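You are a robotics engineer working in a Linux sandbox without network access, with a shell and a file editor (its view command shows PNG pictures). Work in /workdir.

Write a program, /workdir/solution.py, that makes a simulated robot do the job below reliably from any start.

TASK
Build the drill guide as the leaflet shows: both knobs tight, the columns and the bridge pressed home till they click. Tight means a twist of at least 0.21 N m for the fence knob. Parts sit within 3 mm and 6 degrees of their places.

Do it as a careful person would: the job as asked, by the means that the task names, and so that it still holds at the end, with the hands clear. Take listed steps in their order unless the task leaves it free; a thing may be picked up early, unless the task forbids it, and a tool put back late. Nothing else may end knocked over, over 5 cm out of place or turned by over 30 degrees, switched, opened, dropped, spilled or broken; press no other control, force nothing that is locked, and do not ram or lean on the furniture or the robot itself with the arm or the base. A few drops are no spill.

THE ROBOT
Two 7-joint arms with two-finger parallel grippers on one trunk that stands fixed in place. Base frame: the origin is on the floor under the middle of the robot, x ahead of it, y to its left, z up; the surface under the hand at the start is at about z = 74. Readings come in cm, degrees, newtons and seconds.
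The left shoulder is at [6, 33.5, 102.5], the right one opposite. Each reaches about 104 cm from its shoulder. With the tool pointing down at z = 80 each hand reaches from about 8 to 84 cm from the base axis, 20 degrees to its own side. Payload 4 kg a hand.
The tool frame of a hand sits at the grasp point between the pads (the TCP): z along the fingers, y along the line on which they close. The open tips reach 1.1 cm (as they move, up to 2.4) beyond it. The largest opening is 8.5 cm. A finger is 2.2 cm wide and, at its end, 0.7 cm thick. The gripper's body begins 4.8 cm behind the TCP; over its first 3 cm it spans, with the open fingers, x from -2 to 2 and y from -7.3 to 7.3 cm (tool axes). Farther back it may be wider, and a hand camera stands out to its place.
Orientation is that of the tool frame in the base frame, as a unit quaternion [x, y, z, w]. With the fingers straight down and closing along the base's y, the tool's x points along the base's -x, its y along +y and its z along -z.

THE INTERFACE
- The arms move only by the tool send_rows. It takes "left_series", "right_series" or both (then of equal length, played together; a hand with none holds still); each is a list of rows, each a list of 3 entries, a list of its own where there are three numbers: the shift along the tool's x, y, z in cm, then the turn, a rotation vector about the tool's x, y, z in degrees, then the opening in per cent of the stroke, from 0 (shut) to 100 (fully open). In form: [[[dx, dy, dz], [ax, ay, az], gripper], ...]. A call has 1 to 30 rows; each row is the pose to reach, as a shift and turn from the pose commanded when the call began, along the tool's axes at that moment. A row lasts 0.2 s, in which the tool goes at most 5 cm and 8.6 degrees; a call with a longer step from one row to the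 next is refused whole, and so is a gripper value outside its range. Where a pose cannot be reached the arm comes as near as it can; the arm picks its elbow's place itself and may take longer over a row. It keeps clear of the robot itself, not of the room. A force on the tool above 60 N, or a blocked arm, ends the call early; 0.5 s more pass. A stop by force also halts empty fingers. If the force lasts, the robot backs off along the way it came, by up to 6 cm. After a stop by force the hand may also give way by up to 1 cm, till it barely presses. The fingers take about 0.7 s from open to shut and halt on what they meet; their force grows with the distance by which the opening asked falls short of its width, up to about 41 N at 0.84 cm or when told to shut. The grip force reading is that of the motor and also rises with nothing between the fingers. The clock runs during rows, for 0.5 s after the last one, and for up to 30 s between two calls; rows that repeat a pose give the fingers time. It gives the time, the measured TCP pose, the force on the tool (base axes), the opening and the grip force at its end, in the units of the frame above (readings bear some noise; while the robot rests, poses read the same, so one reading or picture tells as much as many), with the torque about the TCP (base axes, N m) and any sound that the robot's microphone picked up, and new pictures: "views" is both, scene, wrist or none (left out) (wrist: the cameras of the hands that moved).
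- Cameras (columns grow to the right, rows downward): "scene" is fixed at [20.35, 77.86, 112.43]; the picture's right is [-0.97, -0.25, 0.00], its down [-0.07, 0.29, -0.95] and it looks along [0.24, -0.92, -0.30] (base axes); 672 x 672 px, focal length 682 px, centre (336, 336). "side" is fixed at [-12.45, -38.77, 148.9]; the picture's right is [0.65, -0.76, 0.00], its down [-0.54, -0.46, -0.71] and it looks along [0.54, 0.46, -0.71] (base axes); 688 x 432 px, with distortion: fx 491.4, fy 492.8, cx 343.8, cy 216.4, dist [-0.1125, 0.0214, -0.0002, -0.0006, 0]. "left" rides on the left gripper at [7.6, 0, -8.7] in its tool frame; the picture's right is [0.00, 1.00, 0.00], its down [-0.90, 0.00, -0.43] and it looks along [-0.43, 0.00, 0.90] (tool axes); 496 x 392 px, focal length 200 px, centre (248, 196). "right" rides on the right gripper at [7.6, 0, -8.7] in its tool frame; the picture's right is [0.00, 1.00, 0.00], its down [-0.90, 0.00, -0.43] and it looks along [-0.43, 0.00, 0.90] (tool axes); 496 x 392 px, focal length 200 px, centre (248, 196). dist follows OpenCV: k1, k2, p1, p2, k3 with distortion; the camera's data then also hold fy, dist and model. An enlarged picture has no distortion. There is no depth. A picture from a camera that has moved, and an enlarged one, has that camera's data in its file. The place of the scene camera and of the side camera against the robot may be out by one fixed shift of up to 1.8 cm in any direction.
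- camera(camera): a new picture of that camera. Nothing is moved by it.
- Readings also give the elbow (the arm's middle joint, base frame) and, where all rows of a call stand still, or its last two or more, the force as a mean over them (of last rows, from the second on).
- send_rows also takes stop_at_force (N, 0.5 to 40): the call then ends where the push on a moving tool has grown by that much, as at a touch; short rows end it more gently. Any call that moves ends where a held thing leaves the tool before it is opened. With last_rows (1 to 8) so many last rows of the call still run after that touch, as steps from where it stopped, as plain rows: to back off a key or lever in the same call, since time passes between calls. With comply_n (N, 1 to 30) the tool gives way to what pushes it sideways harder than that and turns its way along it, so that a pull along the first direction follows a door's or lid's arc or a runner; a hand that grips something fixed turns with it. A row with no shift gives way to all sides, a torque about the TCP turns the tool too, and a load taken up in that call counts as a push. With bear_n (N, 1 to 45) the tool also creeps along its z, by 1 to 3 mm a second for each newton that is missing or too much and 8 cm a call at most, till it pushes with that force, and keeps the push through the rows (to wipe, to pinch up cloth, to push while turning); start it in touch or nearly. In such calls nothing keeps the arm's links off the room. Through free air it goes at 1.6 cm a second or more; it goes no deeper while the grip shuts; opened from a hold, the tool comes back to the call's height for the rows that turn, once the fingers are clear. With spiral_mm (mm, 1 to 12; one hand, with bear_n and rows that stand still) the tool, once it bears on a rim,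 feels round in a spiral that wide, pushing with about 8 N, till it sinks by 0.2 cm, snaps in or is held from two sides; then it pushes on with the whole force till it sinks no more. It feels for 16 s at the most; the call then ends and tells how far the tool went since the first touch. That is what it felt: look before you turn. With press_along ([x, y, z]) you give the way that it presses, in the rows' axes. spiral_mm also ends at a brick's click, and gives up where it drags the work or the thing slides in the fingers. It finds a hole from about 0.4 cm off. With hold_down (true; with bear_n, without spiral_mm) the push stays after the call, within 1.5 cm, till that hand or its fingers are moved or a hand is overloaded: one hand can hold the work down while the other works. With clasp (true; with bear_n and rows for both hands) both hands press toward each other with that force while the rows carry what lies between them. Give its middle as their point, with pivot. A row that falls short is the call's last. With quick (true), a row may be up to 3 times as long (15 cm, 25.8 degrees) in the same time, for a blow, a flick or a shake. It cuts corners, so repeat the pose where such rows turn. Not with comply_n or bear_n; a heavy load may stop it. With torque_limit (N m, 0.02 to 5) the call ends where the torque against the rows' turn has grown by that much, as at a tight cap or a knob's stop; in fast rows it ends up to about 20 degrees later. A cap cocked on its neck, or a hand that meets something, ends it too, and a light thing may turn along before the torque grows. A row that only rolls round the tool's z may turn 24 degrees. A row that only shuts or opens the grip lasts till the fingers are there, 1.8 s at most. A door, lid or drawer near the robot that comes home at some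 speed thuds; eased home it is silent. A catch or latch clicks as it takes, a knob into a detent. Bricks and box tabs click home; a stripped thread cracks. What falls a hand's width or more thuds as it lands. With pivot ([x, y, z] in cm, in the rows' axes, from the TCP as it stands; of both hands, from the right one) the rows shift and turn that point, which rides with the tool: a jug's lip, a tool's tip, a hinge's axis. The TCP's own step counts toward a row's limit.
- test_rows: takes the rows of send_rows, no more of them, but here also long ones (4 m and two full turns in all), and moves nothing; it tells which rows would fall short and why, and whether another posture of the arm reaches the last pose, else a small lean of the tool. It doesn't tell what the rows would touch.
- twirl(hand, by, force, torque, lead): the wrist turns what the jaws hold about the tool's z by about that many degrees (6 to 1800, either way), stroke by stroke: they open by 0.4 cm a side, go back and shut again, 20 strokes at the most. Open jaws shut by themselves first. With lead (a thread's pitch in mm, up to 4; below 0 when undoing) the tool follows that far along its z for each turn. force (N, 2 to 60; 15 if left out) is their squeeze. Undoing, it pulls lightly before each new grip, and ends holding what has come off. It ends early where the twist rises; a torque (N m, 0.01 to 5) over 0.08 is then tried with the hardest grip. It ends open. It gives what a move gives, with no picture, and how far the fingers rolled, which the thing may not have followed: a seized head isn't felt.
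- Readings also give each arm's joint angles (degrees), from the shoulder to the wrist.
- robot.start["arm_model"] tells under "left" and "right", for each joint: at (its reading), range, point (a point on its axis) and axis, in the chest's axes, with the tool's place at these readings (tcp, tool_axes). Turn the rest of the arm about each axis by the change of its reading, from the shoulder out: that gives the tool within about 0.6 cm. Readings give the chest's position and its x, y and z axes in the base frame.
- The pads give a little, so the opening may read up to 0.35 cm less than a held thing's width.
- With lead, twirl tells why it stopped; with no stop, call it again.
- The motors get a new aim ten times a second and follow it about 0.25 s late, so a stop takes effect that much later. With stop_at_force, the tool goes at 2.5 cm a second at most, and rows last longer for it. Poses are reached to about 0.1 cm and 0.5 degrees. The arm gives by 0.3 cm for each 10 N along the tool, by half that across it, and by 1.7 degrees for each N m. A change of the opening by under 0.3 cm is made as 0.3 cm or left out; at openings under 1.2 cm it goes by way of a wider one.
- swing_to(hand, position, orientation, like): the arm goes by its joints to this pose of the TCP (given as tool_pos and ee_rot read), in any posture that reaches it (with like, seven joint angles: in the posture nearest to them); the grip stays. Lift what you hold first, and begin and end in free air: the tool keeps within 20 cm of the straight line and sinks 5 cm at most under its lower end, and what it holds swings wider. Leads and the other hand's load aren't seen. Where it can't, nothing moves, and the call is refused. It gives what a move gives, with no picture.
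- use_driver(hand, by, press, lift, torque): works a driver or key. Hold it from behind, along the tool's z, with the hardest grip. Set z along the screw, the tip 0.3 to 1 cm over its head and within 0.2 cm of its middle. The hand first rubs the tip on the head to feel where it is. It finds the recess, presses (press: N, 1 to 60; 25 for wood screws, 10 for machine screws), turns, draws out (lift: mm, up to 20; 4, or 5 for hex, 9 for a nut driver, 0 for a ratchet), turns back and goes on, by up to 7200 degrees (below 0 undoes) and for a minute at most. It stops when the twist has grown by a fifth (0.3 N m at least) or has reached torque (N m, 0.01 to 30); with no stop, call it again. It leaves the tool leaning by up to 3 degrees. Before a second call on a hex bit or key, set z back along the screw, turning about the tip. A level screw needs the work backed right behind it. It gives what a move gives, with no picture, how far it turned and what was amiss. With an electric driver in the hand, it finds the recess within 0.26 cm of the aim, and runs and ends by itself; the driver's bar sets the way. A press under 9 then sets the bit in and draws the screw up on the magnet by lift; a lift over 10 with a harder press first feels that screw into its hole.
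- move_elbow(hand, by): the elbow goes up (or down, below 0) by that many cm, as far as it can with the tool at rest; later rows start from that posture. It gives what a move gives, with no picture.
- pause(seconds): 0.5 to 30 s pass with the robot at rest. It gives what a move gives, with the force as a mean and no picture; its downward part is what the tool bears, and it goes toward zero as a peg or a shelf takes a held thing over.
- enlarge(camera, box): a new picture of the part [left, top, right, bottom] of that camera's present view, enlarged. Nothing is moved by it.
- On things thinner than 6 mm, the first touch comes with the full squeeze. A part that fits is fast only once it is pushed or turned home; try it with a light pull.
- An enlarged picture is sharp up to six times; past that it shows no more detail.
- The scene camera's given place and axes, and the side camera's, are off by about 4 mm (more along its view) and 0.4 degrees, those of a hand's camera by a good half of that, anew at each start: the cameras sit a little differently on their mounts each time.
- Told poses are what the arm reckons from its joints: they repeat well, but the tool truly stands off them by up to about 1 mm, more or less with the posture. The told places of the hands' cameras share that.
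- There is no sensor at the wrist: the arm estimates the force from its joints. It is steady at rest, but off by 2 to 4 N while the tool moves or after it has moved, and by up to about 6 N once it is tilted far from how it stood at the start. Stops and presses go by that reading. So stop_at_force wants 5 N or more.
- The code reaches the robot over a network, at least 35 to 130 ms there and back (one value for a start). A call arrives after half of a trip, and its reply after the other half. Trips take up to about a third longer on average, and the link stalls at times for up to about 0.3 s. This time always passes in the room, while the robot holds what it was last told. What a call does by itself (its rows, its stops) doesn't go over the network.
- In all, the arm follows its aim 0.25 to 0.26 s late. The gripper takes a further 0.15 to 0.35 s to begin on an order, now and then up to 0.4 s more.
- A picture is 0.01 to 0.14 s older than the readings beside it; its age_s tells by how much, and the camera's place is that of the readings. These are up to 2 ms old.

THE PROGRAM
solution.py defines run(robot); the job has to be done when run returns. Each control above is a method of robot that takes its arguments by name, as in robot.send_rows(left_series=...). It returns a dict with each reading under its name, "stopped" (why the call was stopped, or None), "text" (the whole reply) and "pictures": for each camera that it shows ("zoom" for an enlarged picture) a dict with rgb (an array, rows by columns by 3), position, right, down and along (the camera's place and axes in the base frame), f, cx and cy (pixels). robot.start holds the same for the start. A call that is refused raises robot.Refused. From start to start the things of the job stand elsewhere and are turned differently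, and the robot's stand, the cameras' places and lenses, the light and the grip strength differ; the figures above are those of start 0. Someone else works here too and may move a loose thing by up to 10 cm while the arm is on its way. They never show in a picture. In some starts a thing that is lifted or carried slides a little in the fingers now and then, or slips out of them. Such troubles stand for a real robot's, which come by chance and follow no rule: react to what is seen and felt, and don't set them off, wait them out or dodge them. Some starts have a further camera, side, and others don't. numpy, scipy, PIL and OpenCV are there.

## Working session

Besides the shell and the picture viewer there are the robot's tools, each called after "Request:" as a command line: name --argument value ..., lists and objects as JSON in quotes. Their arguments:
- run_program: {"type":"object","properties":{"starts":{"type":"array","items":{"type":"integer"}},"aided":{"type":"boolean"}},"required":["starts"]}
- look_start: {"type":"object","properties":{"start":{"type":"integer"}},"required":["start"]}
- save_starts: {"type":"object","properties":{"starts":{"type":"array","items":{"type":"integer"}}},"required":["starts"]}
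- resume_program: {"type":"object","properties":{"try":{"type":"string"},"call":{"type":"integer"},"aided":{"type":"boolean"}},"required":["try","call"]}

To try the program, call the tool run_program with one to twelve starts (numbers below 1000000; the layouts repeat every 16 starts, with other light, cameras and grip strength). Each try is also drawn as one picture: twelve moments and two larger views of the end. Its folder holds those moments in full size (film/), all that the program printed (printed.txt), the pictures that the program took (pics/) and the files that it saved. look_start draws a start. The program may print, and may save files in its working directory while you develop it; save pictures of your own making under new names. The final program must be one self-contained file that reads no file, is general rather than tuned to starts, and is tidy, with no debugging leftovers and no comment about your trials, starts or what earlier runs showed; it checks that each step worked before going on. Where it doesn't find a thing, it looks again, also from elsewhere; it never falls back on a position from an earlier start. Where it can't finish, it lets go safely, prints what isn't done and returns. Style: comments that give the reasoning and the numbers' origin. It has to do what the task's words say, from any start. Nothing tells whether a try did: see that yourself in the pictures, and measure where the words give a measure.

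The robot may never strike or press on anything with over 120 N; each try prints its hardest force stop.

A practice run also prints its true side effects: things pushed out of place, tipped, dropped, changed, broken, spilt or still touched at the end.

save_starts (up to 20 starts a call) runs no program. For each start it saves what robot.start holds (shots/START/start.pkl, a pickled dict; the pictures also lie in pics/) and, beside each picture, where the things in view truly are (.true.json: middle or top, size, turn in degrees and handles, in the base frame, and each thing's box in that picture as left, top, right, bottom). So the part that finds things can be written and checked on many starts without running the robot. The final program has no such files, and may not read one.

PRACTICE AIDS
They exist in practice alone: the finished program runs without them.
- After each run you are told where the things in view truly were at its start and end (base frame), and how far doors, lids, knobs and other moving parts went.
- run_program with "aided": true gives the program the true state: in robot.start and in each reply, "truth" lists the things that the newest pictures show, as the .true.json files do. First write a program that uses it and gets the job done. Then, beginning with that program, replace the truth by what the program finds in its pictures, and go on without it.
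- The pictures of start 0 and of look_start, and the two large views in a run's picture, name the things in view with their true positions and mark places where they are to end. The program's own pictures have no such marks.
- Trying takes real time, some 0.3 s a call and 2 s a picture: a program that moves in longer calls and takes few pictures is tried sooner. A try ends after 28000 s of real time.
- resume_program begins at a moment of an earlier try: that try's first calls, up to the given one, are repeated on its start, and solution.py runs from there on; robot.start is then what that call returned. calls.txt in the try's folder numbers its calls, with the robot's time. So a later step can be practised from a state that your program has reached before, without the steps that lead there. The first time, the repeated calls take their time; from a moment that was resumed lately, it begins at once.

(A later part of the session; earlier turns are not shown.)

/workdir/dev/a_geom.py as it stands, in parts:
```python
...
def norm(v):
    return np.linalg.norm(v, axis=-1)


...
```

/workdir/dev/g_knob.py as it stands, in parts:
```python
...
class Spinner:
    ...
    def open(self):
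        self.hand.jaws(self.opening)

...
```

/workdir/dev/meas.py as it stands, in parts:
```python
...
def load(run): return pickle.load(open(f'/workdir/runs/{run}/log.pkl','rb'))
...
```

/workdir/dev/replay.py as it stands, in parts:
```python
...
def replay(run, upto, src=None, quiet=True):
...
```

```bash
cd /workdir/dev; cat d_find.py
```

```text
# ---------------------------------------------------------------------------
# Maps of the bench, and finding things on it
# ---------------------------------------------------------------------------

class Grid:
    """Square cells over a piece of the bench; maps on it are indexed [y, x]."""

    def __init__(self, low, high, step):
        self.low, self.step = np.array(low[:2], float), step
        self.size = tuple(int(n) + 1 for n in (np.array(high[:2]) - self.low) / step)

    def points(self):
        x, y = np.meshgrid(*(self.low[k] + self.step * np.arange(self.size[k]) for k in (0, 1)))
        return np.stack([x, y, 0 * x], -1)

    def cells(self, points):
        """Indices into a flattened map."""
        x, y = (np.clip((points[..., k] - self.low[k]) / self.step + 0.5, 0, self.size[k] - 1).astype(np.int32)
                for k in (0, 1))
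        return y * self.size[0] + x

    def heights(self, bodies, floor):
        """The floor raised to the top of the bodies; each prism counts as flat-topped and solid below."""
        out = np.broadcast_to(floor, self.size[::-1]).astype(np.float32)
        for shape, T in bodies:
            for corners in shape.corners():
                points = apply(T, corners)
                outline = cv2.convexHull(np.rint(16 * (points[:, :2] - self.low) / self.step).astype(np.int32))
                mask = cv2.fillConvexPoly(np.zeros(out.shape, np.uint8), outline, 1, shift=4) > 0
                out[mask] = np.maximum(out[mask], points[:, 2].max())
        return out


def disc_kernel(radius):
    return cv2.getStructuringElement(cv2.MORPH_ELLIPSE, (2 * int(round(radius)) + 1,) * 2)


def ramp(value, zero, one):
    return np.clip((value - zero) / (one - zero), 0, 1)


def colour_map(view, colour):
    key = colour, tuple(view.lens.gains)
    if key not in view.colours:
        view.colours[key] = classify(view, colour).astype(np.float32)
    return view.colours[key]


def classify(view, colour):
    """How much each pixel looks like a colour, 0 to 1.

    The bounds lie between what the parts read and what their backgrounds (board, grey table, wood) read.
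    """
    light, red, blue = view.hues()
    if colour == "bright":
        return ramp(light, -0.5, 1.0)
    if colour == "ridge":  # a line lighter than both its sides
        return ramp(light - cv2.morphologyEx(light, cv2.MORPH_OPEN, disc_kernel(view.f / 40)), 0.05, 0.3)
    if colour == "teal":
        return ramp(red, -0.24, -0.36) * ramp(blue, 0.43, 0.33)
    if colour == "blue":
        return ramp(blue, 0.33, 0.43)
    if colour == "red":
        return ramp(red + 0.6 * np.minimum(blue, 0), 0.17, 0.35)
    if colour == "brass":
        return ramp(-blue - 1.2 * np.maximum(red, 0), 0.15, 0.45)
    if colour == "board":
        return ramp(np.hypot(red, blue), 0.17, 0.1) * ramp(abs(light + 0.2), 0.8, 0.5)
    # Grey lies at red -0.135, blue 0.2.
    grey = ramp(0.2 * blue - 0.135 * red, 0.015, 0.04) * ramp(red, -0.36, -0.26) * ramp(blue, 0.46, 0.36)
    if colour == "black":  # the camera's lamp turns black tops grey
        return np.maximum(ramp(light, -0.8, -1.2), grey * ramp(light, 0.28, 0.0))
    if colour == "white":
        return grey * ramp(light, 0.1, 0.45)
    rough = cv2.GaussianBlur(abs(light - cv2.GaussianBlur(light, (0, 0), 2)), (0, 0), 3)
    if colour == "coil":
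        return cv2.GaussianBlur(grey, (0, 0), 2) * ramp(rough, 0.03, 0.1)
    return ramp(rough, 0.005, 0.04)  # steel mirrors its surroundings and shows only as streaks


def overlay(views, colour, grid, levels, known=()):
    """How much the views agree that each cell on each level has the colour. Known bodies are left out."""
    total = np.zeros((len(levels),) + grid.size[::-1] + (2,), np.float32)
    cells = (grid.points()[..., :2] - grid.low) / grid.step
    for view in views:
        free = np.float32(1) - cv2.dilate(view.covered(view.screens + list(known)), disc_kernel(2))
        blur = 0.3 * grid.step * view.f / max(view.eye[2] - levels[0], 5)
        layers = cv2.GaussianBlur(np.dstack([colour_map(view, colour) * free, free]), (0, 0), max(blur, 0.5))
        K = np.array([[view.f, 0, view.middle[0]], [0, view.f, view.middle[1]], [0, 0, 1]]) @ inv(view.frame)[:3]
        for i, z in enumerate(levels):
            H = K @ [[grid.step, 0, grid.low[0]], [0, grid.step, grid.low[1]], [0, 0, z], [0, 0, 1]]
            ahead = cells @ H[2, :2] + H[2, 2] > 1
            seen = cv2.warpPerspective(layers, H, grid.size, flags=cv2.INTER_LINEAR | cv2.WARP_INVERSE_MAP)
            total[i] += seen * ahead[..., None]
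    return total[..., 0] / (total[..., 1] + 0.2)


def patches(mask, grid, least):
    """The points (x, y) of each connected patch of a map that covers `least` square cm, largest first."""
    labels, _ = ndimage.label(mask)
    sizes = np.bincount(labels[mask], minlength=1) * grid.step ** 2
    return [grid.points()[labels == k][:, :2].astype(np.float32) for k in np.argsort(-sizes) if sizes[k] > least]


def rectangle(points, z):
    """The pose and half sizes of the least rectangle round points, turned by under 45 degrees."""
    centre, size, turn = cv2.minAreaRect(points)
    quarters = round(turn / 90)
    return pose([*centre, z], rot_z(turn - 90 * quarters)), np.roll(size, quarters) / 2


def best_match(image, grid, points, signs, spots, yaws):
    """The level pose, of those at the spots, in which the points cover most of a map; and how much."""
    merits = np.array([image.ravel()[grid.cells(spots[:, None] + points @ rot_z(yaw).T)] @ signs for yaw in yaws])
    turn, spot = np.unravel_index(merits.argmax(), merits.shape)
    return pose(spots[spot], rot_z(yaws[turn])), merits.max() / len(points)


def attitudes(kind):
    """The turns in which a part may lie, so close together that its ends are at most 0.5 cm from one of them."""
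    step = min(30.0, np.degrees(1.0 / kind.radius))
    rests = list(kind.rests)
    if kind.round and kind.radius < 2.5:  # short round parts also lean on the board's edge
        rests += [rot([0, tilt, 0]) for tilt in ((40, 65) if kind.reversible else (35, 65, 115, 145))]
    turns = []
    for R in rests:
        span = 360 * (np.hypot(R[0, 2], R[1, 2]) if kind.round else 1)
        turns += [rot_z(yaw) @ R for yaw in np.linspace(0, 360, int(span / step) + 1, endpoint=False)]
    return turns


def spread(points, count):
    return points[np.random.default_rng(0).permutation(len(points))[:count]]


def likeness(kind, T, views, others):
    """How well the part's colour fills its outline and ends there, 0 to 1."""
    points, normals, painted = kind.shape.skin()
    painted = painted & (normals @ T[2, :3] > kind.least_upward)
    points, normals = apply(T, points[painted]), normals[painted] @ T[:3, :3].T
    fill, spill = [], [0.0]
    for view in views:
        facing = spread(points[(unit(view.eye - points) * normals).sum(1) > 0.3], 80)
        facing = facing[view.shows(facing, others)]
        if len(facing) > 5:
            colour, outline = colour_map(view, kind.colour), view.covered([(kind.shape, T)])
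            apart = cv2.distanceTransform(1 - outline, cv2.DIST_L2, 3) / view.scale(facing[0])
            beside = (apart > 0.15) & (apart < 0.6) & (view.covered(view.in_front(points, others)) == 0)
            fill += list(sample(colour, view.project(facing)[None])[0])
            spill += list(spread(colour[beside], len(facing)))
    return np.mean(fill) * (1 - np.mean(spill)) ** 2 if fill else 0.0


def refit(kind, T, views, others, shift=0.5, rise=0.3, turn=14.0):
    """Fits a part from a guess, and scores it from 0 to 1 by both edges and colour."""
    turn = min(turn, np.degrees(1.2 * shift / kind.radius))
    slack = (shift, shift, rise, turn, turn, turn)
    T, _ = settle(kind.shape, T, views, slack, others)
    return scored(kind, T, views, others, slack)


def scored(kind, T, views, others, slack):
    T, borne = fit_pose(kind.shape, T, views, slack, others)
    return Part(kind, T, borne * np.sqrt(likeness(kind, T, views, others) if kind is not COLUMN else 0.6))


class Part:
    def __init__(self, kind, T, score=1.0):
        self.kind, self.T, self.score = kind, T, score

    @property
    def body(self):
        return self.kind.shape, self.T

    @property
    def middle(self):
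        return apply(self.T, self.kind.middle)

    def overlaps(self, other):
        mine = spread(apply(self.T, self.kind.shape.skin()[0]), 200)
        return (other.kind.shape.distance(apply(inv(other.T), mine), False) < 0.05).mean() > 0.15


class Bench:
    """Where everything is: the base with what is built on it, the loose parts, and what stands round them."""

    def __init__(self, table):
        self.grid = Grid((12, -70), (95, 70), 0.15)
        self.table = table
        self.floor = np.full(self.grid.size[::-1], table + BOARD_THICK, np.float32)  # table and board
        self.clutter = np.zeros_like(self.floor)  # heights of the things that are no part of the job
        self.base = self.board = None
        self.fixed, self.loose = [], []
        self.built = []  # (kind, pose in the base's frame)

    def bodies(self, without=()):
        guide = [] if self.base is None else [(BASE, np.eye(4))] + self.built
        return (self.fixed + [(kind.shape, self.base @ seat) for kind, seat in guide]
                + [part.body for part in self.loose if part not in without])

    def heights(self, without=()):
        return self.grid.heights(self.bodies(without), np.maximum(self.floor, self.clutter))

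    def guesses(self, kind, views, grid, others):
        """Poses in which the part, lying on the bench, would fill a patch of its colour. Best first."""
        floor, rise = self.floor.min(), 0.6
        levels = floor + rise * np.arange(int((kind.height + 5) / rise))
        alike = [k.shape for k in [BASE] + sum(FAMILIES, []) if k.colour == kind.colour]
        volume = overlay(views, kind.colour, grid, levels, [body for body in others if body[0] in alike])

        def coloured(points):
            level = np.clip((points[..., 2] - floor) / rise + 0.5, 0, len(volume) - 1).astype(np.int32)
            return volume.ravel()[level * volume[0].size + grid.cells(points)].mean(-1)

        skin, normals, painted = kind.shape.skin()
        hint = cv2.dilate(volume.max(0), disc_kernel(min(kind.radius / 2, 2) / grid.step))
        every = 1 if kind.radius < 3 else 2
        spots = grid.points()[::every, ::every][hint[::every, ::every] > 0.4]
        tall = self.grid.heights([body for body in others if body[0] is TUB], self.clutter)
        spots = spots[tall.ravel()[self.grid.cells(spots)] < floor + 3]
        if not len(spots):
            return []
        grounds, turns = (self.floor, self.grid.heights(others, self.floor)), np.array(attitudes(kind))
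        merits, heights = np.zeros((2, len(turns), 2, len(spots)), np.float32)
        for R, merit, height in zip(turns, merits, heights):
            points, facing = (skin - kind.middle) @ R.T, normals @ R[2]
            inner = spread(points[painted & (facing > kind.least_upward)], 24)
            under = spread(points[facing < -0.3], 30)
            # Just outside the outline the colour should be gone; this tells a part from a wide patch.
            outer = points + 0.8 * unit((normals @ R.T) * [1, 1, 0])
            clear = kind.shape.distance(outer @ R + kind.middle, False) > 0.6
            outer = spread(outer[painted & (abs(facing) < 0.8) & clear], 24)
            # It lies on the bare floor (or in its holder), or else on top of something low.
            cells = self.grid.cells(spots[:, None] + under)
            height[:] = [(ground.ravel()[cells] - under[:, 2]).max(1) for ground in grounds]
            height[:] = np.maximum(height, floor - points[:, 2].min())
            for k, used in enumerate([slice(None), abs(height[1] - height[0] - 1.4) < 1.1]):
                at = (spots + np.outer(height[k], UP))[used, None]
                merit[k, used] = coloured(at + inner) - coloured(at + outer) - 0.1 * k
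        # At each of the best places: for every way of lying the best turn, and the best that faces the other way.
        poses, best = [], merits.max((0, 1))
        tilts, heading = np.round(tilt_of(turns) / 5), turns[:, :2, 2 if kind.round else 0]
        for _ in range(1 + 3 * kind.count):
            if best.max() < max(0.1, 0.35 * merits.max()):
                break
            here = np.flatnonzero(norm(spots - spots[best.argmax()]) < 1 + 0.6 * min(kind.radius, 2.5))
            place, least = merits[..., here], 0.5 * best.max()
            for tilt in np.unique(tilts):
                left = tilts == tilt
                while left.any() and place[left].max() > least:
                    turn, k, spot = np.unravel_index((place * left[:, None, None]).argmax(), place.shape)
                    at = spots[here[spot]] + heights[turn, k, here[spot]] * UP
                    poses.append(pose(at - turns[turn] @ kind.middle, turns[turn]))
                    left &= heading @ heading[turn] < -0.01
            best[norm(spots - spots[best.argmax()]) < min(kind.radius, 2.5) + 0.6] = 0
        return poses

    def search(self, kind, views, grid, without=(), more=()):
        """The places on the grid where the views might show such a part, best first."""
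        others = self.bodies(without)
        starts = list(more) + (self.guesses(kind, views, grid, others) if kind is not COLUMN or not more else [])
        places = []
        for part in sorted((refit(kind, T, views, others) for T in starts), key=lambda p: -p.score):
            if not any(part.overlaps(other) for other in places):
                places.append(part)
        places[:1 + kind.count] = [self.polished(part, views, others) for part in places[:1 + kind.count]]
        return sorted(places, key=lambda p: -p.score)

    def polished(self, part, views, others):
        """The best of a fit, the same laid flat on the floor, and their twins that have nearly the same outline."""
        kind, best = part.kind, part
        for twin in kind.twins:
            tries = [refit(kind, part.T @ twin, views, others, 0.25, 0.25, 8.0)]
            tries.append(scored(kind, part.T @ twin, views, others, (0.2, 0.2, 0.2, 3, 3, 3)))
            T = part.T @ twin
            if min(tilt_of(T), 180 - tilt_of(T)) < 30:
                T = nudged(T, np.append([0, 0, 0], rotvec(rot_between(T[:3, 2], np.sign(T[2, 2]) * UP))), part.middle)
                points = apply(T, kind.shape.skin()[0])
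                gap = (points[:, 2] - self.floor.ravel()[self.grid.cells(points)]).min()
                tries.append(scored(kind, shifted(T, -gap * UP), views, others, (0.3, 0.3, 0.05, 0.5, 0.5, 3)))
                tries[-1].score *= 1.15  # most things lie flat
            best = max([best] + tries, key=lambda p: p.score)
        return best

    def find_base(self, views):
        """Seeks the base all over the bench. Tells how well the best place fits."""
        before, self.base = self.base, None
        found = self.search(BASE, views, Grid((25, -35), (75, 35), 0.3))
        if not found:
            self.base = before
            return 0.0
        self.base = pose(np.append(found[0].T[:2, 3], self.floor.max()), rot_z(yaw_of(found[0].T)))
        return found[0].score

    def find_board(self, views):
        grid = Grid(self.base[:2, 3] - [35, 45], self.base[:2, 3] + [35, 45], 0.3)
        brown = (overlay(views, "board", grid, [self.base[2, 3]])[0] > 0.45).astype(np.uint8)
        brown = cv2.morphologyEx(brown, cv2.MORPH_OPEN, disc_kernel(4))  # drops the table's wooden edge
        for points in patches(brown > 0, grid, 700)[:1]:
            T = rectangle(points, self.base[2, 3])[0] @ pose([-BOARD.solids[0].centre[0], 0, 0])
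            slack = (1.5, 1.5, 0.01, 0.01, 0.01, 2.0)
            whole = Shape(BOARD.solids + FIXTURES.solids, step=0.4)
            self.board, borne = fit_pose(whole, settle(whole, T, views, slack)[0], views, slack)
            self.table = self.board[2, 3] - BOARD_THICK
            self.floor = self.grid.heights([(BOARD, self.board)], self.table)
            self.fixed = [(FIXTURES, self.board)]
            return borne
        return 0.0

    def find_clutter(self, views):
        """The leaflet behind the board, and the laundry and its tub at the sides."""
        grid = Grid(self.board[:2, 3] - [25, 62], self.board[:2, 3] + [50, 62], 0.25)
        # The leaflet's foot is a straight step from grey to white on the table; from there it leans back.
        strip = np.array([(x, y, 0) for x in (-2, -1, -0.3, 0.5, 1.2, 2) for y in range(-15, 16)])
        spots = apply(self.board, [(x, 0, 0) for x in np.arange(16.5, 40, 0.25)])
        foot, _ = best_match(overlay(views, "bright", grid, [self.table])[0], grid, strip, np.sign(strip[:, 0]),
                                spots, np.arange(-20, 21, 1.0))
        behind = apply(inv(foot), self.grid.points())[..., 0]
        self.clutter = np.where(behind > 0, self.table + np.minimum(LEAFLET_SLOPE * behind + 0.3, LEAFLET_HEIGHT), 0)
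        # Shirts lie piled with things on top, or heaped in a tub whose rim is a sharp outline at its height.
        rims = overlay(views, "ridge", grid, [self.table + TUB.solids[0].z1])[0]
        wall, outward = TUB.solids[0].outline(1.0)
        rim, signs = np.vstack([wall + k * outward for k in (0.1, 1.15, -0.95)]), np.repeat([2, -1, -1], len(wall))
        heaps = []
        for points in patches(overlay(views, "blue", grid, [self.table + 3.5])[0] > 0.6, grid, 60):
            T, half = rectangle(points, self.table)
            spots = Grid(T[:2, 3] - 6, T[:2, 3] + 6, 0.3).points().reshape(-1, 3) + self.table * UP
            tub, _ = best_match(rims, grid, rim, signs, spots, np.arange(-9, 10, 1.5))
            slack = (0.6, 0.6, 0.01, 0.01, 0.01, 1.5)
            tub, borne = fit_pose(TUB_WITH_LIP, settle(TUB_WITH_LIP, tub, views, slack)[0], views, slack)
            if borne > 0.3:
                self.fixed.append((TUB, tub))
                heaps.append((TUB_HEAP, tub))
            else:
                heaps.append((Shape([Prism(0, 0, *(half - inset), 0, top) for inset, top in PILE_STEPS]), T))
        self.clutter = self.grid.heights(heaps, self.clutter)

    def find_parts(self, kinds, views, rejected=()):
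        """Adds the parts of these kinds that are missing from the list; look-alikes are sought together."""
        grid = Grid(self.board[:2, 3] - [24, 38], self.board[:2, 3] + [33, 42], 0.3)
        found = []
        for kind in kinds:
            racked = [self.board @ pose(at) for at in COLUMN_RACK if kind is COLUMN]
            found += self.search(kind, views, grid, more=racked) if self.missing(kind) else []
        for part in sorted(found, key=lambda p: -p.score):
            taken = self.loose + [p for p in rejected if p.kind is part.kind]
            if self.missing(part.kind) and part.score > 0.12 and not any(part.overlaps(p) for p in taken):
                self.loose.append(part)

    def missing(self, kind):
        return kind.count - sum(p.kind is kind for p in self.loose) - sum(k is kind for k, _ in self.built)
```

```bash
cd /workdir/dev; cat c_fit.py
```

```text
# ---------------------------------------------------------------------------
# Pictures, and fitting a shape's edges to them
# ---------------------------------------------------------------------------

BOARD_RGB = np.array([140, 118, 91], np.float32)  # the board's brown under middling light


class Lens:
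    """What is learnt about a camera: the correction to its told pose, and its colour gains."""

    def __init__(self):
        self.mount, self.gains = np.eye(4), np.ones(3, np.float32)


class View:
    """A picture with its camera. `screens` are the (shape, pose) of the own fingers and their load."""

    def __init__(self, picture, lens, screens=()):
        self.rgb, self.lens, self.screens = np.asarray(picture["rgb"]), lens, list(screens)
        u, _, vt = np.linalg.svd(np.stack([picture["right"], picture["down"], picture["along"]], 1))
        self.told = pose(picture["position"], u @ vt)
        self.f, self.middle = picture["f"], np.array([picture["cx"], picture["cy"]]) - 0.5
        self.colours = {}
        self.logs = np.log(cv2.GaussianBlur(self.rgb.astype(np.float32), (0, 0), 0.7) / BOARD_RGB + 0.05)
        # The root evens out contrast between black and bright parts.
        self.tone = cv2.GaussianBlur(np.sqrt(self.rgb.astype(np.float32) + 8), (0, 0), 0.9)

    @property
    def frame(self):
        return self.told @ self.lens.mount

    @property
    def eye(self):
        return self.frame[:3, 3]

    def hues(self):
        """Brightness, redness and blueness: logarithms against the board's brown, so light and camera drop out."""
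        red, green, blue = np.moveaxis(self.logs + np.log(self.lens.gains), -1, 0)
        return green, red - green, blue - green

    def project(self, points):
        frame = self.frame
        q = (points - frame[:3, 3]) @ frame[:3, :3]
        return self.middle + self.f * q[..., :2] / np.maximum(q[..., 2:], 0.5)

    def inside(self, pixels, margin=3):
        return ((pixels > margin) & (pixels < np.array(self.rgb.shape[1::-1]) - 1 - margin)).all(-1)

    def scale(self, point):
        """Pixels per cm at a point."""
        return self.f / max((point - self.eye) @ self.frame[:3, 2], 0.5)

    def covered(self, bodies):
        """A mask of the pixels that the bodies take up."""
        mask = np.zeros(self.rgb.shape[:2], np.uint8)
        for shape, T in bodies:
            for corners in shape.corners():
                cv2.fillConvexPoly(mask, cv2.convexHull(np.rint(self.project(apply(T, corners))).astype(np.int32)), 1)
        return mask

    def in_front(self, points, others):
        """Those of the fingers and the other bodies that lie roughly in line with the points."""
        ways = unit(points - self.eye)
        way = unit(ways.mean(0))
        cone, bodies = np.arccos(min((ways @ way).min(), 1)), []
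        for shape, T in self.screens + list(others):
            for piece in shape.pieces():
                ahead = apply(T, piece.centre) - self.eye
                if np.arccos(min(unit(ahead) @ way, 1)) < cone + np.arcsin(min((piece.reach + 0.6) / norm(ahead), 1)):
                    bodies.append((piece, T))
        return bodies

    def shows(self, points, others=()):
        """Which points are in the picture and hidden neither by the fingers nor by the other bodies."""
        keep = self.inside(self.project(points))
        for shape, T in self.in_front(points[keep], others) if keep.any() else ():
            back = inv(T)
            keep[keep] = ~shape.hides(apply(back, points[keep]), apply(back, self.eye), 0.08, 0.25)
        return keep


def sample(image, pixels):
    """The image at pixels (..., n, 2), interpolated."""
    flat = pixels.reshape(-1, pixels.shape[-2], 2).astype(np.float32)
    parts = [cv2.remap(image, flat[i:i + 30000], None, cv2.INTER_LINEAR, borderMode=cv2.BORDER_REPLICATE)
             for i in range(0, len(flat), 30000)]
    return np.concatenate(parts).reshape(pixels.shape[:-1] + image.shape[2:])


class Edges:
    """The edges of a shape at pose T that a view should show, and the contrast found across each."""

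    def __init__(self, shape, T, view, others=None, seat=np.eye(4)):
        points, ways, bored = shape.edges(apply(inv(T @ seat), view.eye))
        points, ways = apply(seat, points), ways @ seat[:3, :3].T
        world = apply(T, points)
        keep = view.inside(view.project(world)) if others is None else view.shows(world, others)
        self.view, self.points, self.ways, self.bored = view, points[keep], ways[keep], bored[keep]

    def scan(self, T, reach):
        """Looks `reach` cm to either side of each edge."""
        view, world = self.view, apply(T, self.points)
        self.pixels = view.project(world)
        along = unit(view.project(world + 0.02 * self.ways @ T[:3, :3].T) - self.pixels)
        self.normals = np.stack([-along[:, 1], along[:, 0]], -1)
        self.span = max(reach * view.scale(world.mean(0)), 2.0)
        self.step = max(0.6, self.span / 14)
        count = int(self.span / self.step)
        offsets = np.arange(-count - 2, count + 3) * self.step
        line = self.pixels[:, None] + offsets[:, None] * self.normals[:, None]
        # Averaging along the edge quiets the grain and edges that cross it.
        tones = sum(sample(view.tone, line + k * along[:, None]) for k in (-2.0, 0.0, 2.0)) / 3
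        slope = norm(tones[:, 2:] - tones[:, :-2]) / min(2 * self.step, 2.4)
        a, b, c = slope[:, :-2], slope[:, 1:-1], slope[:, 2:]
        self.peaks = offsets[2:-2] + self.step * np.clip(0.5 * (a - c) / np.minimum(a - 2 * b + c, -1e-6), -0.5, 0.5)
        self.strength = np.where((b >= a) & (b > c) & (b > 0.07), b / (b + 0.35), 0)

    def match(self, T, reach):
        """Takes for each edge the strongest contrast near it."""
        self.scan(T, reach)
        rows, best = np.arange(len(self.points)), (self.strength * np.exp(-(self.peaks / self.span) ** 2)).argmax(1)
        self.found = self.pixels + self.peaks[rows, best, None] * self.normals
        self.weight = self.strength[rows, best]

    def pulls(self, T):
        """The edges' points, their cm per pixel, and the way in which each moves across itself in the picture."""
        world, frame = apply(T, self.points), self.view.frame
        q = (world - frame[:3, 3]) @ frame[:3, :3]
        pull = np.column_stack([self.normals, -(self.normals * q[:, :2]).sum(1) / q[:, 2]]) @ frame[:3, :3].T
        return world, q[:, 2] / self.view.f, pull

    def misses(self, T, pivot, reach):
        """How far (cm) each match is off, its weight, and its rate under a shift and a turn about the pivot."""
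        world, grain, pull = self.pulls(T)
        miss = ((self.found - self.view.project(world)) * self.normals).sum(1) * grain
        close = np.maximum(0.035, 0.8 * grain)
        self.borne = self.weight * np.exp(-0.5 * (miss / close) ** 2)
        # Neighbouring points err together, so each counts as good to 1 mm only.
        weight = self.weight / (1 + (miss / np.maximum(0.4 * reach, close)) ** 2) ** 2 / 0.1 ** 2
        return miss, weight, rates(world, pull, pivot)

    def votes(self, T, pivot, steps, reach, tolerance):
        """For each of many small steps of the pose, the contrast on which the edges then lie."""
        self.scan(T, reach)
        world, grain, pull = self.pulls(T)
        count = self.peaks.shape[1]
        apart = (np.arange(count) - np.arange(count)[:, None]) * self.step * grain.mean()
        spread = (self.strength[:, None] * np.exp(-0.5 * (apart / max(tolerance, grain.mean())) ** 2)).max(-1)
        at = np.rint(rates(world, pull, pivot) @ steps.T / (grain[:, None] * self.step)).astype(int) + count // 2
        return np.take_along_axis(np.pad(spread, ((0, 0), (1, 1))), np.clip(at + 1, 0, count + 1), 1).sum(0)


def rates(points, pulls, pivot):
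    return np.hstack([pulls, np.radians(np.cross(points - pivot, pulls))])


def nudged(T, step, pivot):
    """T turned about the pivot by step[3:] and moved by step[:3]."""
    R = rot(step[3:])
    return pose(pivot + step[:3] + R @ (T[:3, 3] - pivot), R @ T[:3, :3])


class Guide:
    """The base with the parts that sit on it, to be fitted as one shape."""

    def __init__(self, built):
        self.members, self.skin = [(BASE, np.eye(4))] + built, BASE.shape.skin


def edges_in(shape, T, views, others=None):
    if isinstance(shape, Guide):
        bodies = [(kind.shape, T @ seat) for kind, seat in shape.members]
        edges = [Edges(kind.shape, T, view, list(others or ()) + bodies[:k] + bodies[k + 1:], seat) for view in views
                 for k, (kind, seat) in enumerate(shape.members) if kind is not SPRING]  # a coil has no clean edge
    else:
        edges = [Edges(shape, T, view, others) for view in views]
    return [e for e in edges if len(e.points) > 5]


def support(edges):
    """The share of the edges that the pictures bear out. Bores tell which way a part lies, so they count more."""
    borne, bored = (np.concatenate([getattr(e, name) for e in edges]) for name in ("borne", "bored"))
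    return float(np.average(borne, weights=np.where(bored, max(1, min(5, 0.4 / max(bored.mean(), 0.01))), 1)))


SCATTER = np.vstack([np.zeros(6), np.random.default_rng(0).uniform(-1, 1, (600, 6))])


def settle(shape, T, views, slack, others=None, axes=np.eye(3)):
    """The pose within the slack whose edges find most contrast, and how much. It keeps a fit off wrong edges."""
    points = shape.skin()[0]
    edges = edges_in(shape, T, views, others)
    if not edges:
        return T, 0.0
    for share in (1.0, 0.45):
        steps = (SCATTER * np.array(slack) * share) @ np.kron(np.eye(2), axes.T)
        pivot = apply(T, points.mean(0))
        reach = share * (max(slack[:3]) + np.radians(max(slack[3:])) * norm(np.ptp(points, axis=0)) / 2) + 0.1
        votes = sum(e.votes(T, pivot, steps, reach, reach / 7) for e in edges) / sum(len(e.points) for e in edges)
        best = (votes * (1 - 0.03 * norm(SCATTER))).argmax()
        T = nudged(T, steps[best], pivot)
    return T, votes[best]


def fit_pose(shape, T, views, slack, others=(), axes=np.eye(3), reaches=(0.25, 0.15, 0.1, 0.07), prior=None):
    """Moves T till the shape's edges lie on those in the views.

    slack: how far T (or the prior) may be out, in cm along and degrees about the three `axes`.
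    Gives the pose and its support.
    """
    centre = shape.skin()[0].mean(0)
    prior = T if prior is None else prior
    basis = np.kron(np.eye(2), axes)
    stiffness = basis @ np.diag(1 / np.maximum(slack, 1e-3) ** 2) @ basis.T
    for round_, reach in enumerate(reaches):
        if round_ % 2 == 0:
            edges = edges_in(shape, T, views, others)
        if not edges:
            return prior, 0.0
        for e in edges:
            e.match(T, reach)
        for _ in range(3):
            pivot, H = apply(T, centre), stiffness.copy()
            g = stiffness @ np.append(apply(prior, centre) - pivot, rotvec(prior[:3, :3] @ T[:3, :3].T))
            for e in edges:
                miss, weight, J = e.misses(T, pivot, reach)
                H += J.T @ (J * weight[:, None])
                g += J.T @ (weight * miss)
            T = nudged(T, np.linalg.solve(H, g), pivot)
    return T, support(edges)


def calibrate(views, T, height_slack):
    """Finds the base's pose together with the cameras' true seats, from views of it from several sides."""
    height = T[2, 3]
    lenses = list(dict.fromkeys(view.lens for view in views))
    # The base lies level; a hand camera sits some 3 mm and 0.3 degrees off its told place.
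    stiffness = 1 / np.array([9, 9, height_slack, 0.01, 0.01, 9] + [0.3] * 6 * len(lenses)) ** 2
    for reach in (0.7, 0.5, 0.35, 0.25, 0.15, 0.1, 0.07):
        edges = edges_in(BASE.shape, T, views, ())
        for e in edges:
            e.match(T, reach)
        for _ in range(3):
            off = [(T[2, 3] - height) * UP, rotvec(T[:3, :3]) * [1, 1, 0]]
            off += [v for lens in lenses for v in (lens.mount[:3, 3], rotvec(lens.mount[:3, :3]))]
            H, g = np.diag(stiffness), -stiffness * np.concatenate(off)
            for e in edges:
                miss, weight, on_base = e.misses(T, T[:3, 3], reach)
                J, first = np.zeros((len(miss), len(g))), 6 + 6 * lenses.index(e.view.lens)
                world, _, pull = e.pulls(T)
                J[:, :6] = on_base
                J[:, first:first + 6] = -rates(world, pull, e.view.eye) @ np.kron(np.eye(2), e.view.frame[:3, :3])
                H += J.T @ (J * weight[:, None])
                g += J.T @ (weight * miss)
            step = np.linalg.solve(H, g).reshape(-1, 6)
            T = nudged(T, step[0], T[:3, 3])
            for lens, change in zip(lenses, step[1:]):
                lens.mount = lens.mount @ pose(change[:3], rot(change[3:]))
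    return T, support(edges)
```

```bash
cd /workdir/dev; cat replay.py; cat lg.sh; cat turns.py; cat kin.py; cat probe_lib.py; ls ../runs | tail -40; free -m; df -h /workdir | tail -1
```

```text
"""replay(run, upto): runs the current dev code on a logged try; stops at call `upto` and gives the frames."""
import pickle, sys, numpy as np
class Stop(BaseException): pass
def replay(run, upto, src=None, quiet=True):
    start, log = pickle.load(open('/workdir/runs/%s/log.pkl' % run, 'rb'))
    G = {'__name__': 'offline'}
    exec(compile(open(src or '/workdir/runs/%s/solution.py' % run).read(), 'sol', 'exec'), G)
    if quiet: G['_say'] = lambda *a: None
    class R:
        class Refused(Exception): pass
        n = 0
        def __getattr__(s, name):
            def f(**k):
                if s.n >= upto: 
                    e = Stop(); fr = sys._getframe(); e.frames = {}
                    while fr: e.frames.setdefault(fr.f_code.co_name, dict(fr.f_locals)); fr = fr.f_back
                    raise e
                nm, kk, r = log[s.n]; s.n += 1
                assert nm == name, (s.n, nm, name)
                if isinstance(r, str): raise s.Refused(r)
                return r
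            return f
    r = R(); r.start = start
    try: G['run'](r)
    except Stop as e: return G, e.frames, log
#!/bin/bash
# lg.sh run [from to]: compact log
f=/workdir/runs/$1/dev.txt
sed -E 's/!! (left|right) joints allow a turn about the tool.s z of: \[[-0-9., ]*\] ?\|?//; s/\(left hand\)//; s/\(right hand\)//; s/the force on the tool changed by as much as was asked.*/TOUCH/; s/; the commanded pose now lies.*//; s/stop_at_force/saf/; s/ +/ /g' $f | awk -v a=${2:-0} -v b=${3:-99999} '($1+0>=a && $1+0<=b)'
import pickle,sys,numpy as np
from scipy.spatial.transform import Rotation
for run in sys.argv[1:]:
  s,L=pickle.load(open('/workdir/runs/%s/log.pkl'%run,'rb')); print('==',run)
  st={}; ph={}
  for i,(n,k,r) in enumerate(L):
    if isinstance(r,str) or n!='send_rows': continue
    T=r.get('truth') or []; b=[t for t in T if t['name']=='guide base']
    h='left' if 'left_series' in k else 'right'; turn=k[h+'_series'][-1][1][2]
    if not b: continue
    b=b[0]; a=np.radians(b['yaw']+90); R=np.array([[np.cos(a),np.sin(a)],[-np.sin(a),np.cos(a)]])
    for t in T:
      if t['name']!='fence knob': continue
      q=R@(np.array(t['centre'][:2])-b['centre'][:2])
      if abs(q[0]+4.3)<.3 and abs(abs(q[1])-3.5)<.3 and t['centre'][2]<79.35:
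        key=int(np.sign(q[1])); rel=t['yaw']-b['yaw']
        if key not in st: st[key]=dict(rel=rel,tot=0,log=[],first=rel%360)
        e=st[key]; big=k.get('torque_limit') and len(k[h+'_series'])>8 and not r['stopped']
        d=(e['rel']-rel+(30 if big else 180))%360-(30 if big else 180)
        e['tot']+=d; e['rel']=rel
        if abs(d)>0.5 and (big or not e['log'] or e['tot']>=e['log'][-1][0]+8): e['log'].append((e['tot'],t['centre'][2]))
  for key,e in st.items(): print(key,'first',e['first'],'final',e['tot'],' '.join('%d(%s)'%(a,str(z)[1:]) for a,z in e['log']))
import numpy as np
def unit(v): return v/np.maximum(np.linalg.norm(v,axis=-1,keepdims=True),1e-9)
def turn_about(a,b,axis): return np.degrees(np.arctan2((np.cross(a,b)*axis).sum(-1),(a*b).sum(-1)))
def joints_for(side,p,R,swivel,flip=1):
    S=np.array([6,33.5*side,102.5]); a,b=42.1,31.45
    z=R[...,2]; W=p-30.95*z; d=np.linalg.norm(W-S,axis=-1)[...,None]; e=(W-S)/d
    up=unit([0,0,1.]-e*e[...,2:]); out=np.cross([0,0,1.],e); out=unit(out)*side
    al=(a*a-b*b+d*d)/(2*d); h=np.sqrt(np.maximum(a*a-al*al,1e-3))
    sw=np.radians(swivel)
    E=S+e*al+h*(up*np.cos(sw)+out*np.sin(sw))
    u=unit(E-S); f=unit(W-E); n=unit(np.cross(u,f)); m=unit(np.cross(f,z))*flip
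    k=unit(np.cross([0,0,1.],u))
    j1=-np.degrees(np.arctan2(u[...,1],u[...,0]))*side
    j2=np.degrees(np.arccos(u[...,2]))
    j3=turn_about(k,n,u)*side
    j4=turn_about(u,f,n); j5=turn_about(n,m,f)*side; j6=turn_about(f,z,m); j7=turn_about(m,-R[...,1],z)*side
    return np.stack([j1,j2,j3,j4,j5,j6,j7],-1),E
if __name__=='__main__':
    from probe_lib import *
    for side,p,R,j in [(1,[48.61,24.35,103.81],tool(),[-4.1,19.7,-21.9,85.5,7.4,76.3,161.7]),(-1,[49.82,-21.92,102.13],tool(),[-22.5,33,-61.7,84,29.2,80.2,139.8]),
      (-1,[56.28,-15.04,104.24],tool(180),[17,31,-3,63,1,84,-20]),(1,[33.23,-3.08,95.14],tool(180,-30),[84,19,16,111,33,43,-92]),(-1,[65.99,-11.91,103.04],tool(0,55),[25.2,23.6,-8.1,106.9,93.5,28.2,68.8])]:
        best=min(((np.abs(joints_for(side,np.array(p),R,sw)[0][:2]-j[:2]).sum(),sw) for sw in range(-60,60)))
        print(best[1],np.round(joints_for(side,np.array(p),R,best[1])[0]),j)
import numpy as np, pickle
from scipy.spatial.transform import Rotation as Rot
DOWN=np.array([[-1,0,0],[0,1,0],[0,0,-1.]])
def Rz(a): return Rot.from_euler('z',a,degrees=True).as_matrix()
def Ry(a): return Rot.from_euler('y',a,degrees=True).as_matrix()
def tool(yaw=0,tilt=0): return Rz(yaw)@Ry(-tilt)@DOWN
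class P:
    def __init__(s,robot):
        s.robot=robot; s.r=robot.start; s.g={'left':100,'right':100}; s.log=[]
        s.cmd={h:s.pose(h) for h in('left','right')}
        s.truth={}; s.note(robot.start)
    def note(s,r):
        for t in r.get('truth') or []:
            s.truth.setdefault(t['name'],[])
            L=s.truth[t['name']]
            L[:]=[u for u in L if np.linalg.norm(np.array(u['centre'])-t['centre'])>1.0]+[t]
    def pose(s,h):
        r=s.r; return np.array(r[h+'_tool_pos']),Rot.from_quat(r[h+'_ee_rot']).as_matrix()
    def move(s,h,p=None,R=None,g=None,v=3,w=7,hold=0,quiet=False,**k):
        p0,R0=s.cmd[h]
        p=p0 if p is None else np.array(p,float); R=R0 if R is None else R
        if g is not None: s.g[h]=g
        d=R0.T@(p-p0); a=np.degrees(Rot.from_matrix(R0.T@R).as_rotvec())
        n=min(30-hold,int(max(np.linalg.norm(d)/v,np.linalg.norm(a)/w))+1)
        rows=[[list(d*i/n),list(a*i/n),s.g[h]] for i in range(1,n+1)]
        rows+=[rows[-1]]*hold
        s.r=s.robot.send_rows(**{h+'_series':rows},**k); s.note(s.r)
        q,Q=s.pose(h)
        s.cmd[h]=(p,R)
        if s.r['stopped'] or 'bear_n' in k or 'out of reach' in s.r['text']: s.cmd[h]=(q,Q)
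        if not quiet: s.say(h,'err %s %s'%(np.round(q-p,2),np.round(np.degrees(Rot.from_matrix(Q@R.T).as_rotvec()),1)))
        return s.r
    def swing(s,h,p,R,**k):
        try:
            s.r=s.robot.swing_to(hand=h,position=[float(v) for v in p],orientation=[float(v) for v in Rot.from_matrix(R).as_quat()],**k)
            s.cmd[h]=(np.array(p,float),R); q,Q=s.pose(h)
            s.say(h,'swing err %s %s'%(np.round(q-p,2),np.round(np.degrees(Rot.from_matrix(Q@R.T).as_rotvec()),1))); print('   ',s.r[h+'_joint angles']); return True
        except s.robot.Refused as e: print('REFUSED',e); return False
    def shot(s,h,tag=''):
        r=s.robot.camera(camera=h); s.note(r)
        s.log.append(dict(tag=tag,hand=h,pic=r['pictures'][h],poses={k:s.pose(k) for k in('left','right')},truth=r.get('truth'),w={k:s.r[k+'_gripper_width'] for k in('left','right')}))
    def say(s,h,x=''):
        r=s.r
        extra=[l for l in r['text'].split('\n') if not l.startswith(('left_','right_','clock','chest')) and 'joints allow' not in l]
        print('%.1f'%r['clock'],h[0],[int(a) for a in r[h+'_joint angles']],r[h+'_tool_pos'],'F',r[h+'_force'],'M',r[h+'_moment'],'w',r[h+'_gripper_width'],r[h+'_grip_force'],x,*extra)
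    def proj(s,c,X):
        d=np.array(X)-c['position']; z=d@c['along']
        return c['cx']+c['f']*(d@c['right'])/z, c['cy']+c['f']*(d@c['down'])/z, z
    def cam(s,h):
        p,R=s.pose(h)
        return dict(position=p+R@[7.6,0,-8.7],right=R@[0,1,0],down=R@[-.902,0,-.4314],along=R@[-.4314,0,.902],f=200.2,cx=248,cy=196)
    def zoom(s,h,X,size,tag=''):
        u,v,z=s.proj(s.cam(h),X); w=max(41.5,200*size/2/z); hh=w*392/496
        u=min(max(u,w),496-w); v=min(max(v,hh),392-hh)
        r=s.robot.enlarge(camera=h,box=[int(u-w),int(v-hh),int(u+w),int(v+hh)]); s.note(r)
        s.log.append(dict(tag=tag,hand=h,pic=r['pictures']['zoom'],poses={k:s.pose(k) for k in('left','right')},truth=r.get('truth'),w={k:s.r[k+'_gripper_width'] for k in('left','right')}))
        return r
    def look(s,h,X,dist,yaw,tilt,size=None,tag=''):
        R=tool(yaw,tilt); c=np.array(X)-R[:,2]*dist
        s.move(h,c+R@[-7.6,0,8.7],R,hold=1)
        if size: s.zoom(h,X,size,tag)
    def save(s,name='log.pkl'): pickle.dump(s.log,open(name,'wb'))
013_start21
013_start25
014_start16
014_start17
014_start18
014_start19
014_start20
014_start21
014_start23
014_start24
015_start22
015_start26
015_start27
015_start28
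015_start30
015_start31
016_start0
017_start26
017_start30
018_start26
018_start29
018_start30
019_start29
020_start29
021_start0
021_start33
021_start34
021_start35
021_start36
021_start37
021_start38
021_start39
021_start40
021_start41
021_start43
021_start44
022_start41
023_start41
024_start29
024_start41
               total        used        free      shared  buff/cache   available
Mem:            3984         316        3688          13         202        3667
Swap:              0           0           0
/dev/vda        252G  3.0G   79G   4% /
```

```bash
cd /workdir/dev; export OMP_NUM_THREADS=1; cat > t30.py <<'E'
import sys, resource, time, cProfile, pstats
from replay import *
import tracemalloc
def rss(): return resource.getrusage(resource.RUSAGE_SELF).ru_maxrss/1024
run=sys.argv[1]
start, log = pickle.load(open('/workdir/runs/%s/log.pkl' % run, 'rb'))
print('log loaded', rss()); n=len(log); del start, log
pr=cProfile.Profile(); pr.enable()
G,F,log=replay(run,int(sys.argv[2]))
pr.disable(); print('peak', rss())
pstats.Stats(pr).sort_stats('cumtime').print_stats(35)
E
grep -n "survey\|>> do" ../runs/021_start39/dev.txt | head -3; python t30.py 021_start39 52 2>&1 | cut -c1-150 | head -60
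```

```text
24:  40   60.5 survey [47.53 -8.   75.2 ] yaw 0.06 board [47.52 -8.03 75.15] 
41:  40   60.5 >> do fence
67:  60  102.8 >> do bush
log loaded 135.19921875
peak 473.28515625
         35290850 function calls (35166811 primitive calls) in 81.374 seconds

   Ordered by: cumulative time
   List reduced from 2192 to 35 due to restriction <35>

   ncalls  tottime  percall  cumtime  percall filename:lineno(function)
        1    0.034    0.034   81.390   81.390 /workdir/dev/replay.py:4(replay)
        1    0.000    0.000   80.769   80.769 sol:2182(run)
        1    0.000    0.000   80.769   80.769 sol:2074(run)
        1    0.000    0.000   80.768   80.768 sol:2063(build)
     30/2    0.002    0.000   80.768   40.384 sol:2129(g)
       13    0.002    0.000   77.177    5.937 sol:888(search)
        1    0.000    0.000   76.667   76.667 sol:2054(begin)
        1    0.015    0.015   76.660   76.660 sol:1715(survey)
        8    0.000    0.000   68.492    8.562 sol:968(find_parts)
      440    0.011    0.000   59.973    0.136 sol:784(refit)
138895/34687    0.055    0.000   55.452    0.002 {built-in method builtins.sorted}
      417    0.001    0.000   55.438    0.133 sol:893(<genexpr>)
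      503    0.006    0.000   44.203    0.088 sol:2171(scored)
      503    0.010    0.000   44.195    0.088 sol:792(scored)
     1461    0.042    0.000   33.776    0.023 sol:539(edges_in)
    18454    0.236    0.000   33.729    0.002 sol:462(__init__)
      507    0.011    0.000   30.642    0.060 sol:2158(fit_pose)
      507    0.406    0.001   30.630    0.060 sol:574(fit_pose)
    24669    0.307    0.000   25.994    0.001 sol:442(shows)
    32475    3.844    0.000   22.247    0.001 sol:229(hides)
      443    0.040    0.000   21.687    0.049 sol:558(settle)
   208736    5.363    0.000   18.914    0.000 sol:169(distance)
      495    1.070    0.002   13.805    0.028 sol:766(likeness)
    18454    0.669    0.000   12.778    0.001 sol:242(edges)
    15846    2.600    0.000   11.880    0.001 sol:430(in_front)
       12    4.889    0.407   11.789    0.982 sol:834(guesses)
   842746   10.658    0.000   10.658    0.000 sol:106(across)
20492/14900    0.140    0.000   10.349    0.001 {built-in method builtins.sum}
       26    0.002    0.000    9.830    0.378 sol:899(polished)
     5592    1.296    0.000    8.447    0.002 sol:511(votes)
  1248603    0.815    0.000    7.385    0.000 sol:17(norm)
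    18403    1.968    0.000    6.808    0.000 sol:469(scan)
        2    0.000    0.000    5.617    2.808 sol:915(find_base)
   625782    1.601    0.000    5.214    0.000 sol:21(unit)
```

```bash
cd /workdir/dev; cat > t31.py <<'E'
import pickle,sys,numpy as np
# prints short-step sequences in the knob phases: width, Mz, knob rel yaw
for run in sys.argv[1:]:
  s,L=pickle.load(open('/workdir/runs/%s/log.pkl'%run,'rb')); print('==',run)
  line=[]; cnt=0
  for i,(n,k,r) in enumerate(L):
    if isinstance(r,str) or n!='send_rows': continue
    h='left' if 'left_series' in k else 'right'; rows=k[h+'_series']; turn=rows[-1][1][2]
    if len(rows)==1 and 2<turn<10 and r[h+'_gripper_width']<3.0:
      T=r.get('truth') or []; b=[t for t in T if t['name']=='guide base']; kn=[t for t in T if t['name']=='fence knob']
      kn=min(kn,key=lambda t:np.linalg.norm(np.array(t['centre'])-r[h+'_tool_pos'])) if kn else None
      rel=(kn['yaw']-b[0]['yaw'])%360 if kn and b else -1
      line.append((r[h+'_gripper_width'],r[h+'_moment'][2],rel,r[h+'_grip_force']))
    elif line:
      cnt+=1
      if cnt<=9: print(i,h[0],'g%d'%line[0][3],'w',' '.join('%d'%round(100*(l[0]-2.7)) for l in line),'| M',' '.join('%d'%round(100*l[1]) for l in line),'| rel %d..%d'%(line[0][2],line[-1][2]))
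      line=[]
E
python t31.py 021_start35 021_start39 021_start41 022_start41 023_start41 024_start41 024_start29 2>&1 | cut -c1-220
```

```text
== 021_start35
209 r g25 w 9 9 9 9 9 9 9 9 | M 5 17 6 -7 17 0 16 7 | rel 284..231
223 r g25 w 18 18 18 18 18 18 18 18 | M 6 12 15 3 12 3 14 7 | rel 224..171
237 r g24 w 13 13 13 13 13 13 13 13 | M 2 2 0 13 11 8 5 11 | rel 163..111
251 r g25 w 9 9 9 9 9 9 9 9 | M 6 4 13 13 9 4 0 25 | rel 103..51
265 r g28 w 18 18 18 18 18 18 18 18 | M 13 7 1 6 -3 -4 6 20 | rel 43..351
279 r g27 w 13 13 13 13 13 13 13 13 | M 4 17 5 13 -1 7 12 11 | rel 344..292
293 r g25 w 9 9 9 9 9 9 9 9 | M 6 -8 0 17 6 10 7 20 | rel 283..230
307 r g25 w 18 18 18 18 18 18 18 18 | M -2 16 8 11 12 -7 19 8 | rel 223..170
321 r g25 w 18 18 18 18 18 18 18 18 | M 6 -1 -2 4 15 -3 -7 3 | rel 163..110
== 021_start39
277 r g29 w 18 18 18 18 18 18 18 18 | M -10 9 8 5 0 14 24 0 | rel 256..203
291 r g30 w 18 18 18 18 18 18 14 6 | M 10 17 6 14 15 42 17 28 | rel 196..157
305 r g30 w 18 18 18 10 6 6 10 18 | M 36 25 26 2 47 39 42 35 | rel 150..134
319 r g29 w 14 6 14 18 18 14 6 14 | M 18 58 45 29 20 4 37 38 | rel 134..132
485 l g29 w 14 14 14 14 14 14 14 14 | M -18 -8 -23 -16 -12 -13 -12 -20 | rel 81..29
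499 l g29 w 14 14 14 14 14 14 14 14 | M -5 -14 -1 -15 -4 18 21 21 | rel 22..331
513 l g29 w 14 6 6 10 18 18 18 10 | M -11 0 22 36 25 -5 13 -10 | rel 331..320
527 l g29 w 18 18 14 6 14 18 18 14 | M 15 10 -13 21 21 4 10 -4 | rel 320..319
541 l g30 w 18 18 14 6 14 18 18 14 | M 21 -4 -4 22 18 20 9 -7 | rel 319..318
== 021_start41
272 r g34 w 18 18 18 18 18 18 18 18 | M -11 -18 -6 -2 -8 -7 -3 -8 | rel 254..201
286 r g37 w 18 18 18 18 18 14 7 7 | M -12 -9 -5 1 11 2 6 31 | rel 194..156
300 r g37 w 18 18 18 11 7 11 14 18 | M 32 11 17 -10 35 48 56 9 | rel 150..136
314 r g31 w 7 11 18 18 14 7 11 18 | M -1 59 42 24 16 8 47 39 | rel 136..134
480 l g38 w 18 18 18 18 18 18 18 18 | M -6 -13 2 -11 4 -9 5 5 | rel 77..24
494 l g30 w 14 11 11 11 7 7 7 7 | M -12 5 -10 2 11 30 26 43 | rel 17..333
508 l g30 w 18 14 7 11 18 18 18 7 | M 11 24 6 27 34 32 -3 5 | rel 332..328
522 l g31 w 18 18 11 11 18 18 18 11 | M 32 9 -4 37 17 29 16 7 | rel 328..327
536 l g32 w 18 18 11 7 18 18 18 11 | M 40 18 -10 32 30 -1 11 -5 | rel 327..326
Traceback (most recent call last):
  File "/workdir/dev/t31.py", line 4, in <module>
    s,L=pickle.load(open('/workdir/runs/%s/log.pkl'%run,'rb')); print('==',run)
                    ~~~~^^^^^^^^^^^^^^^^^^^^^^^^^^^^^^^^^^^^^
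FileNotFoundError: [Errno 2] No such file or directory: '/workdir/runs/022_start41/log.pkl'
```

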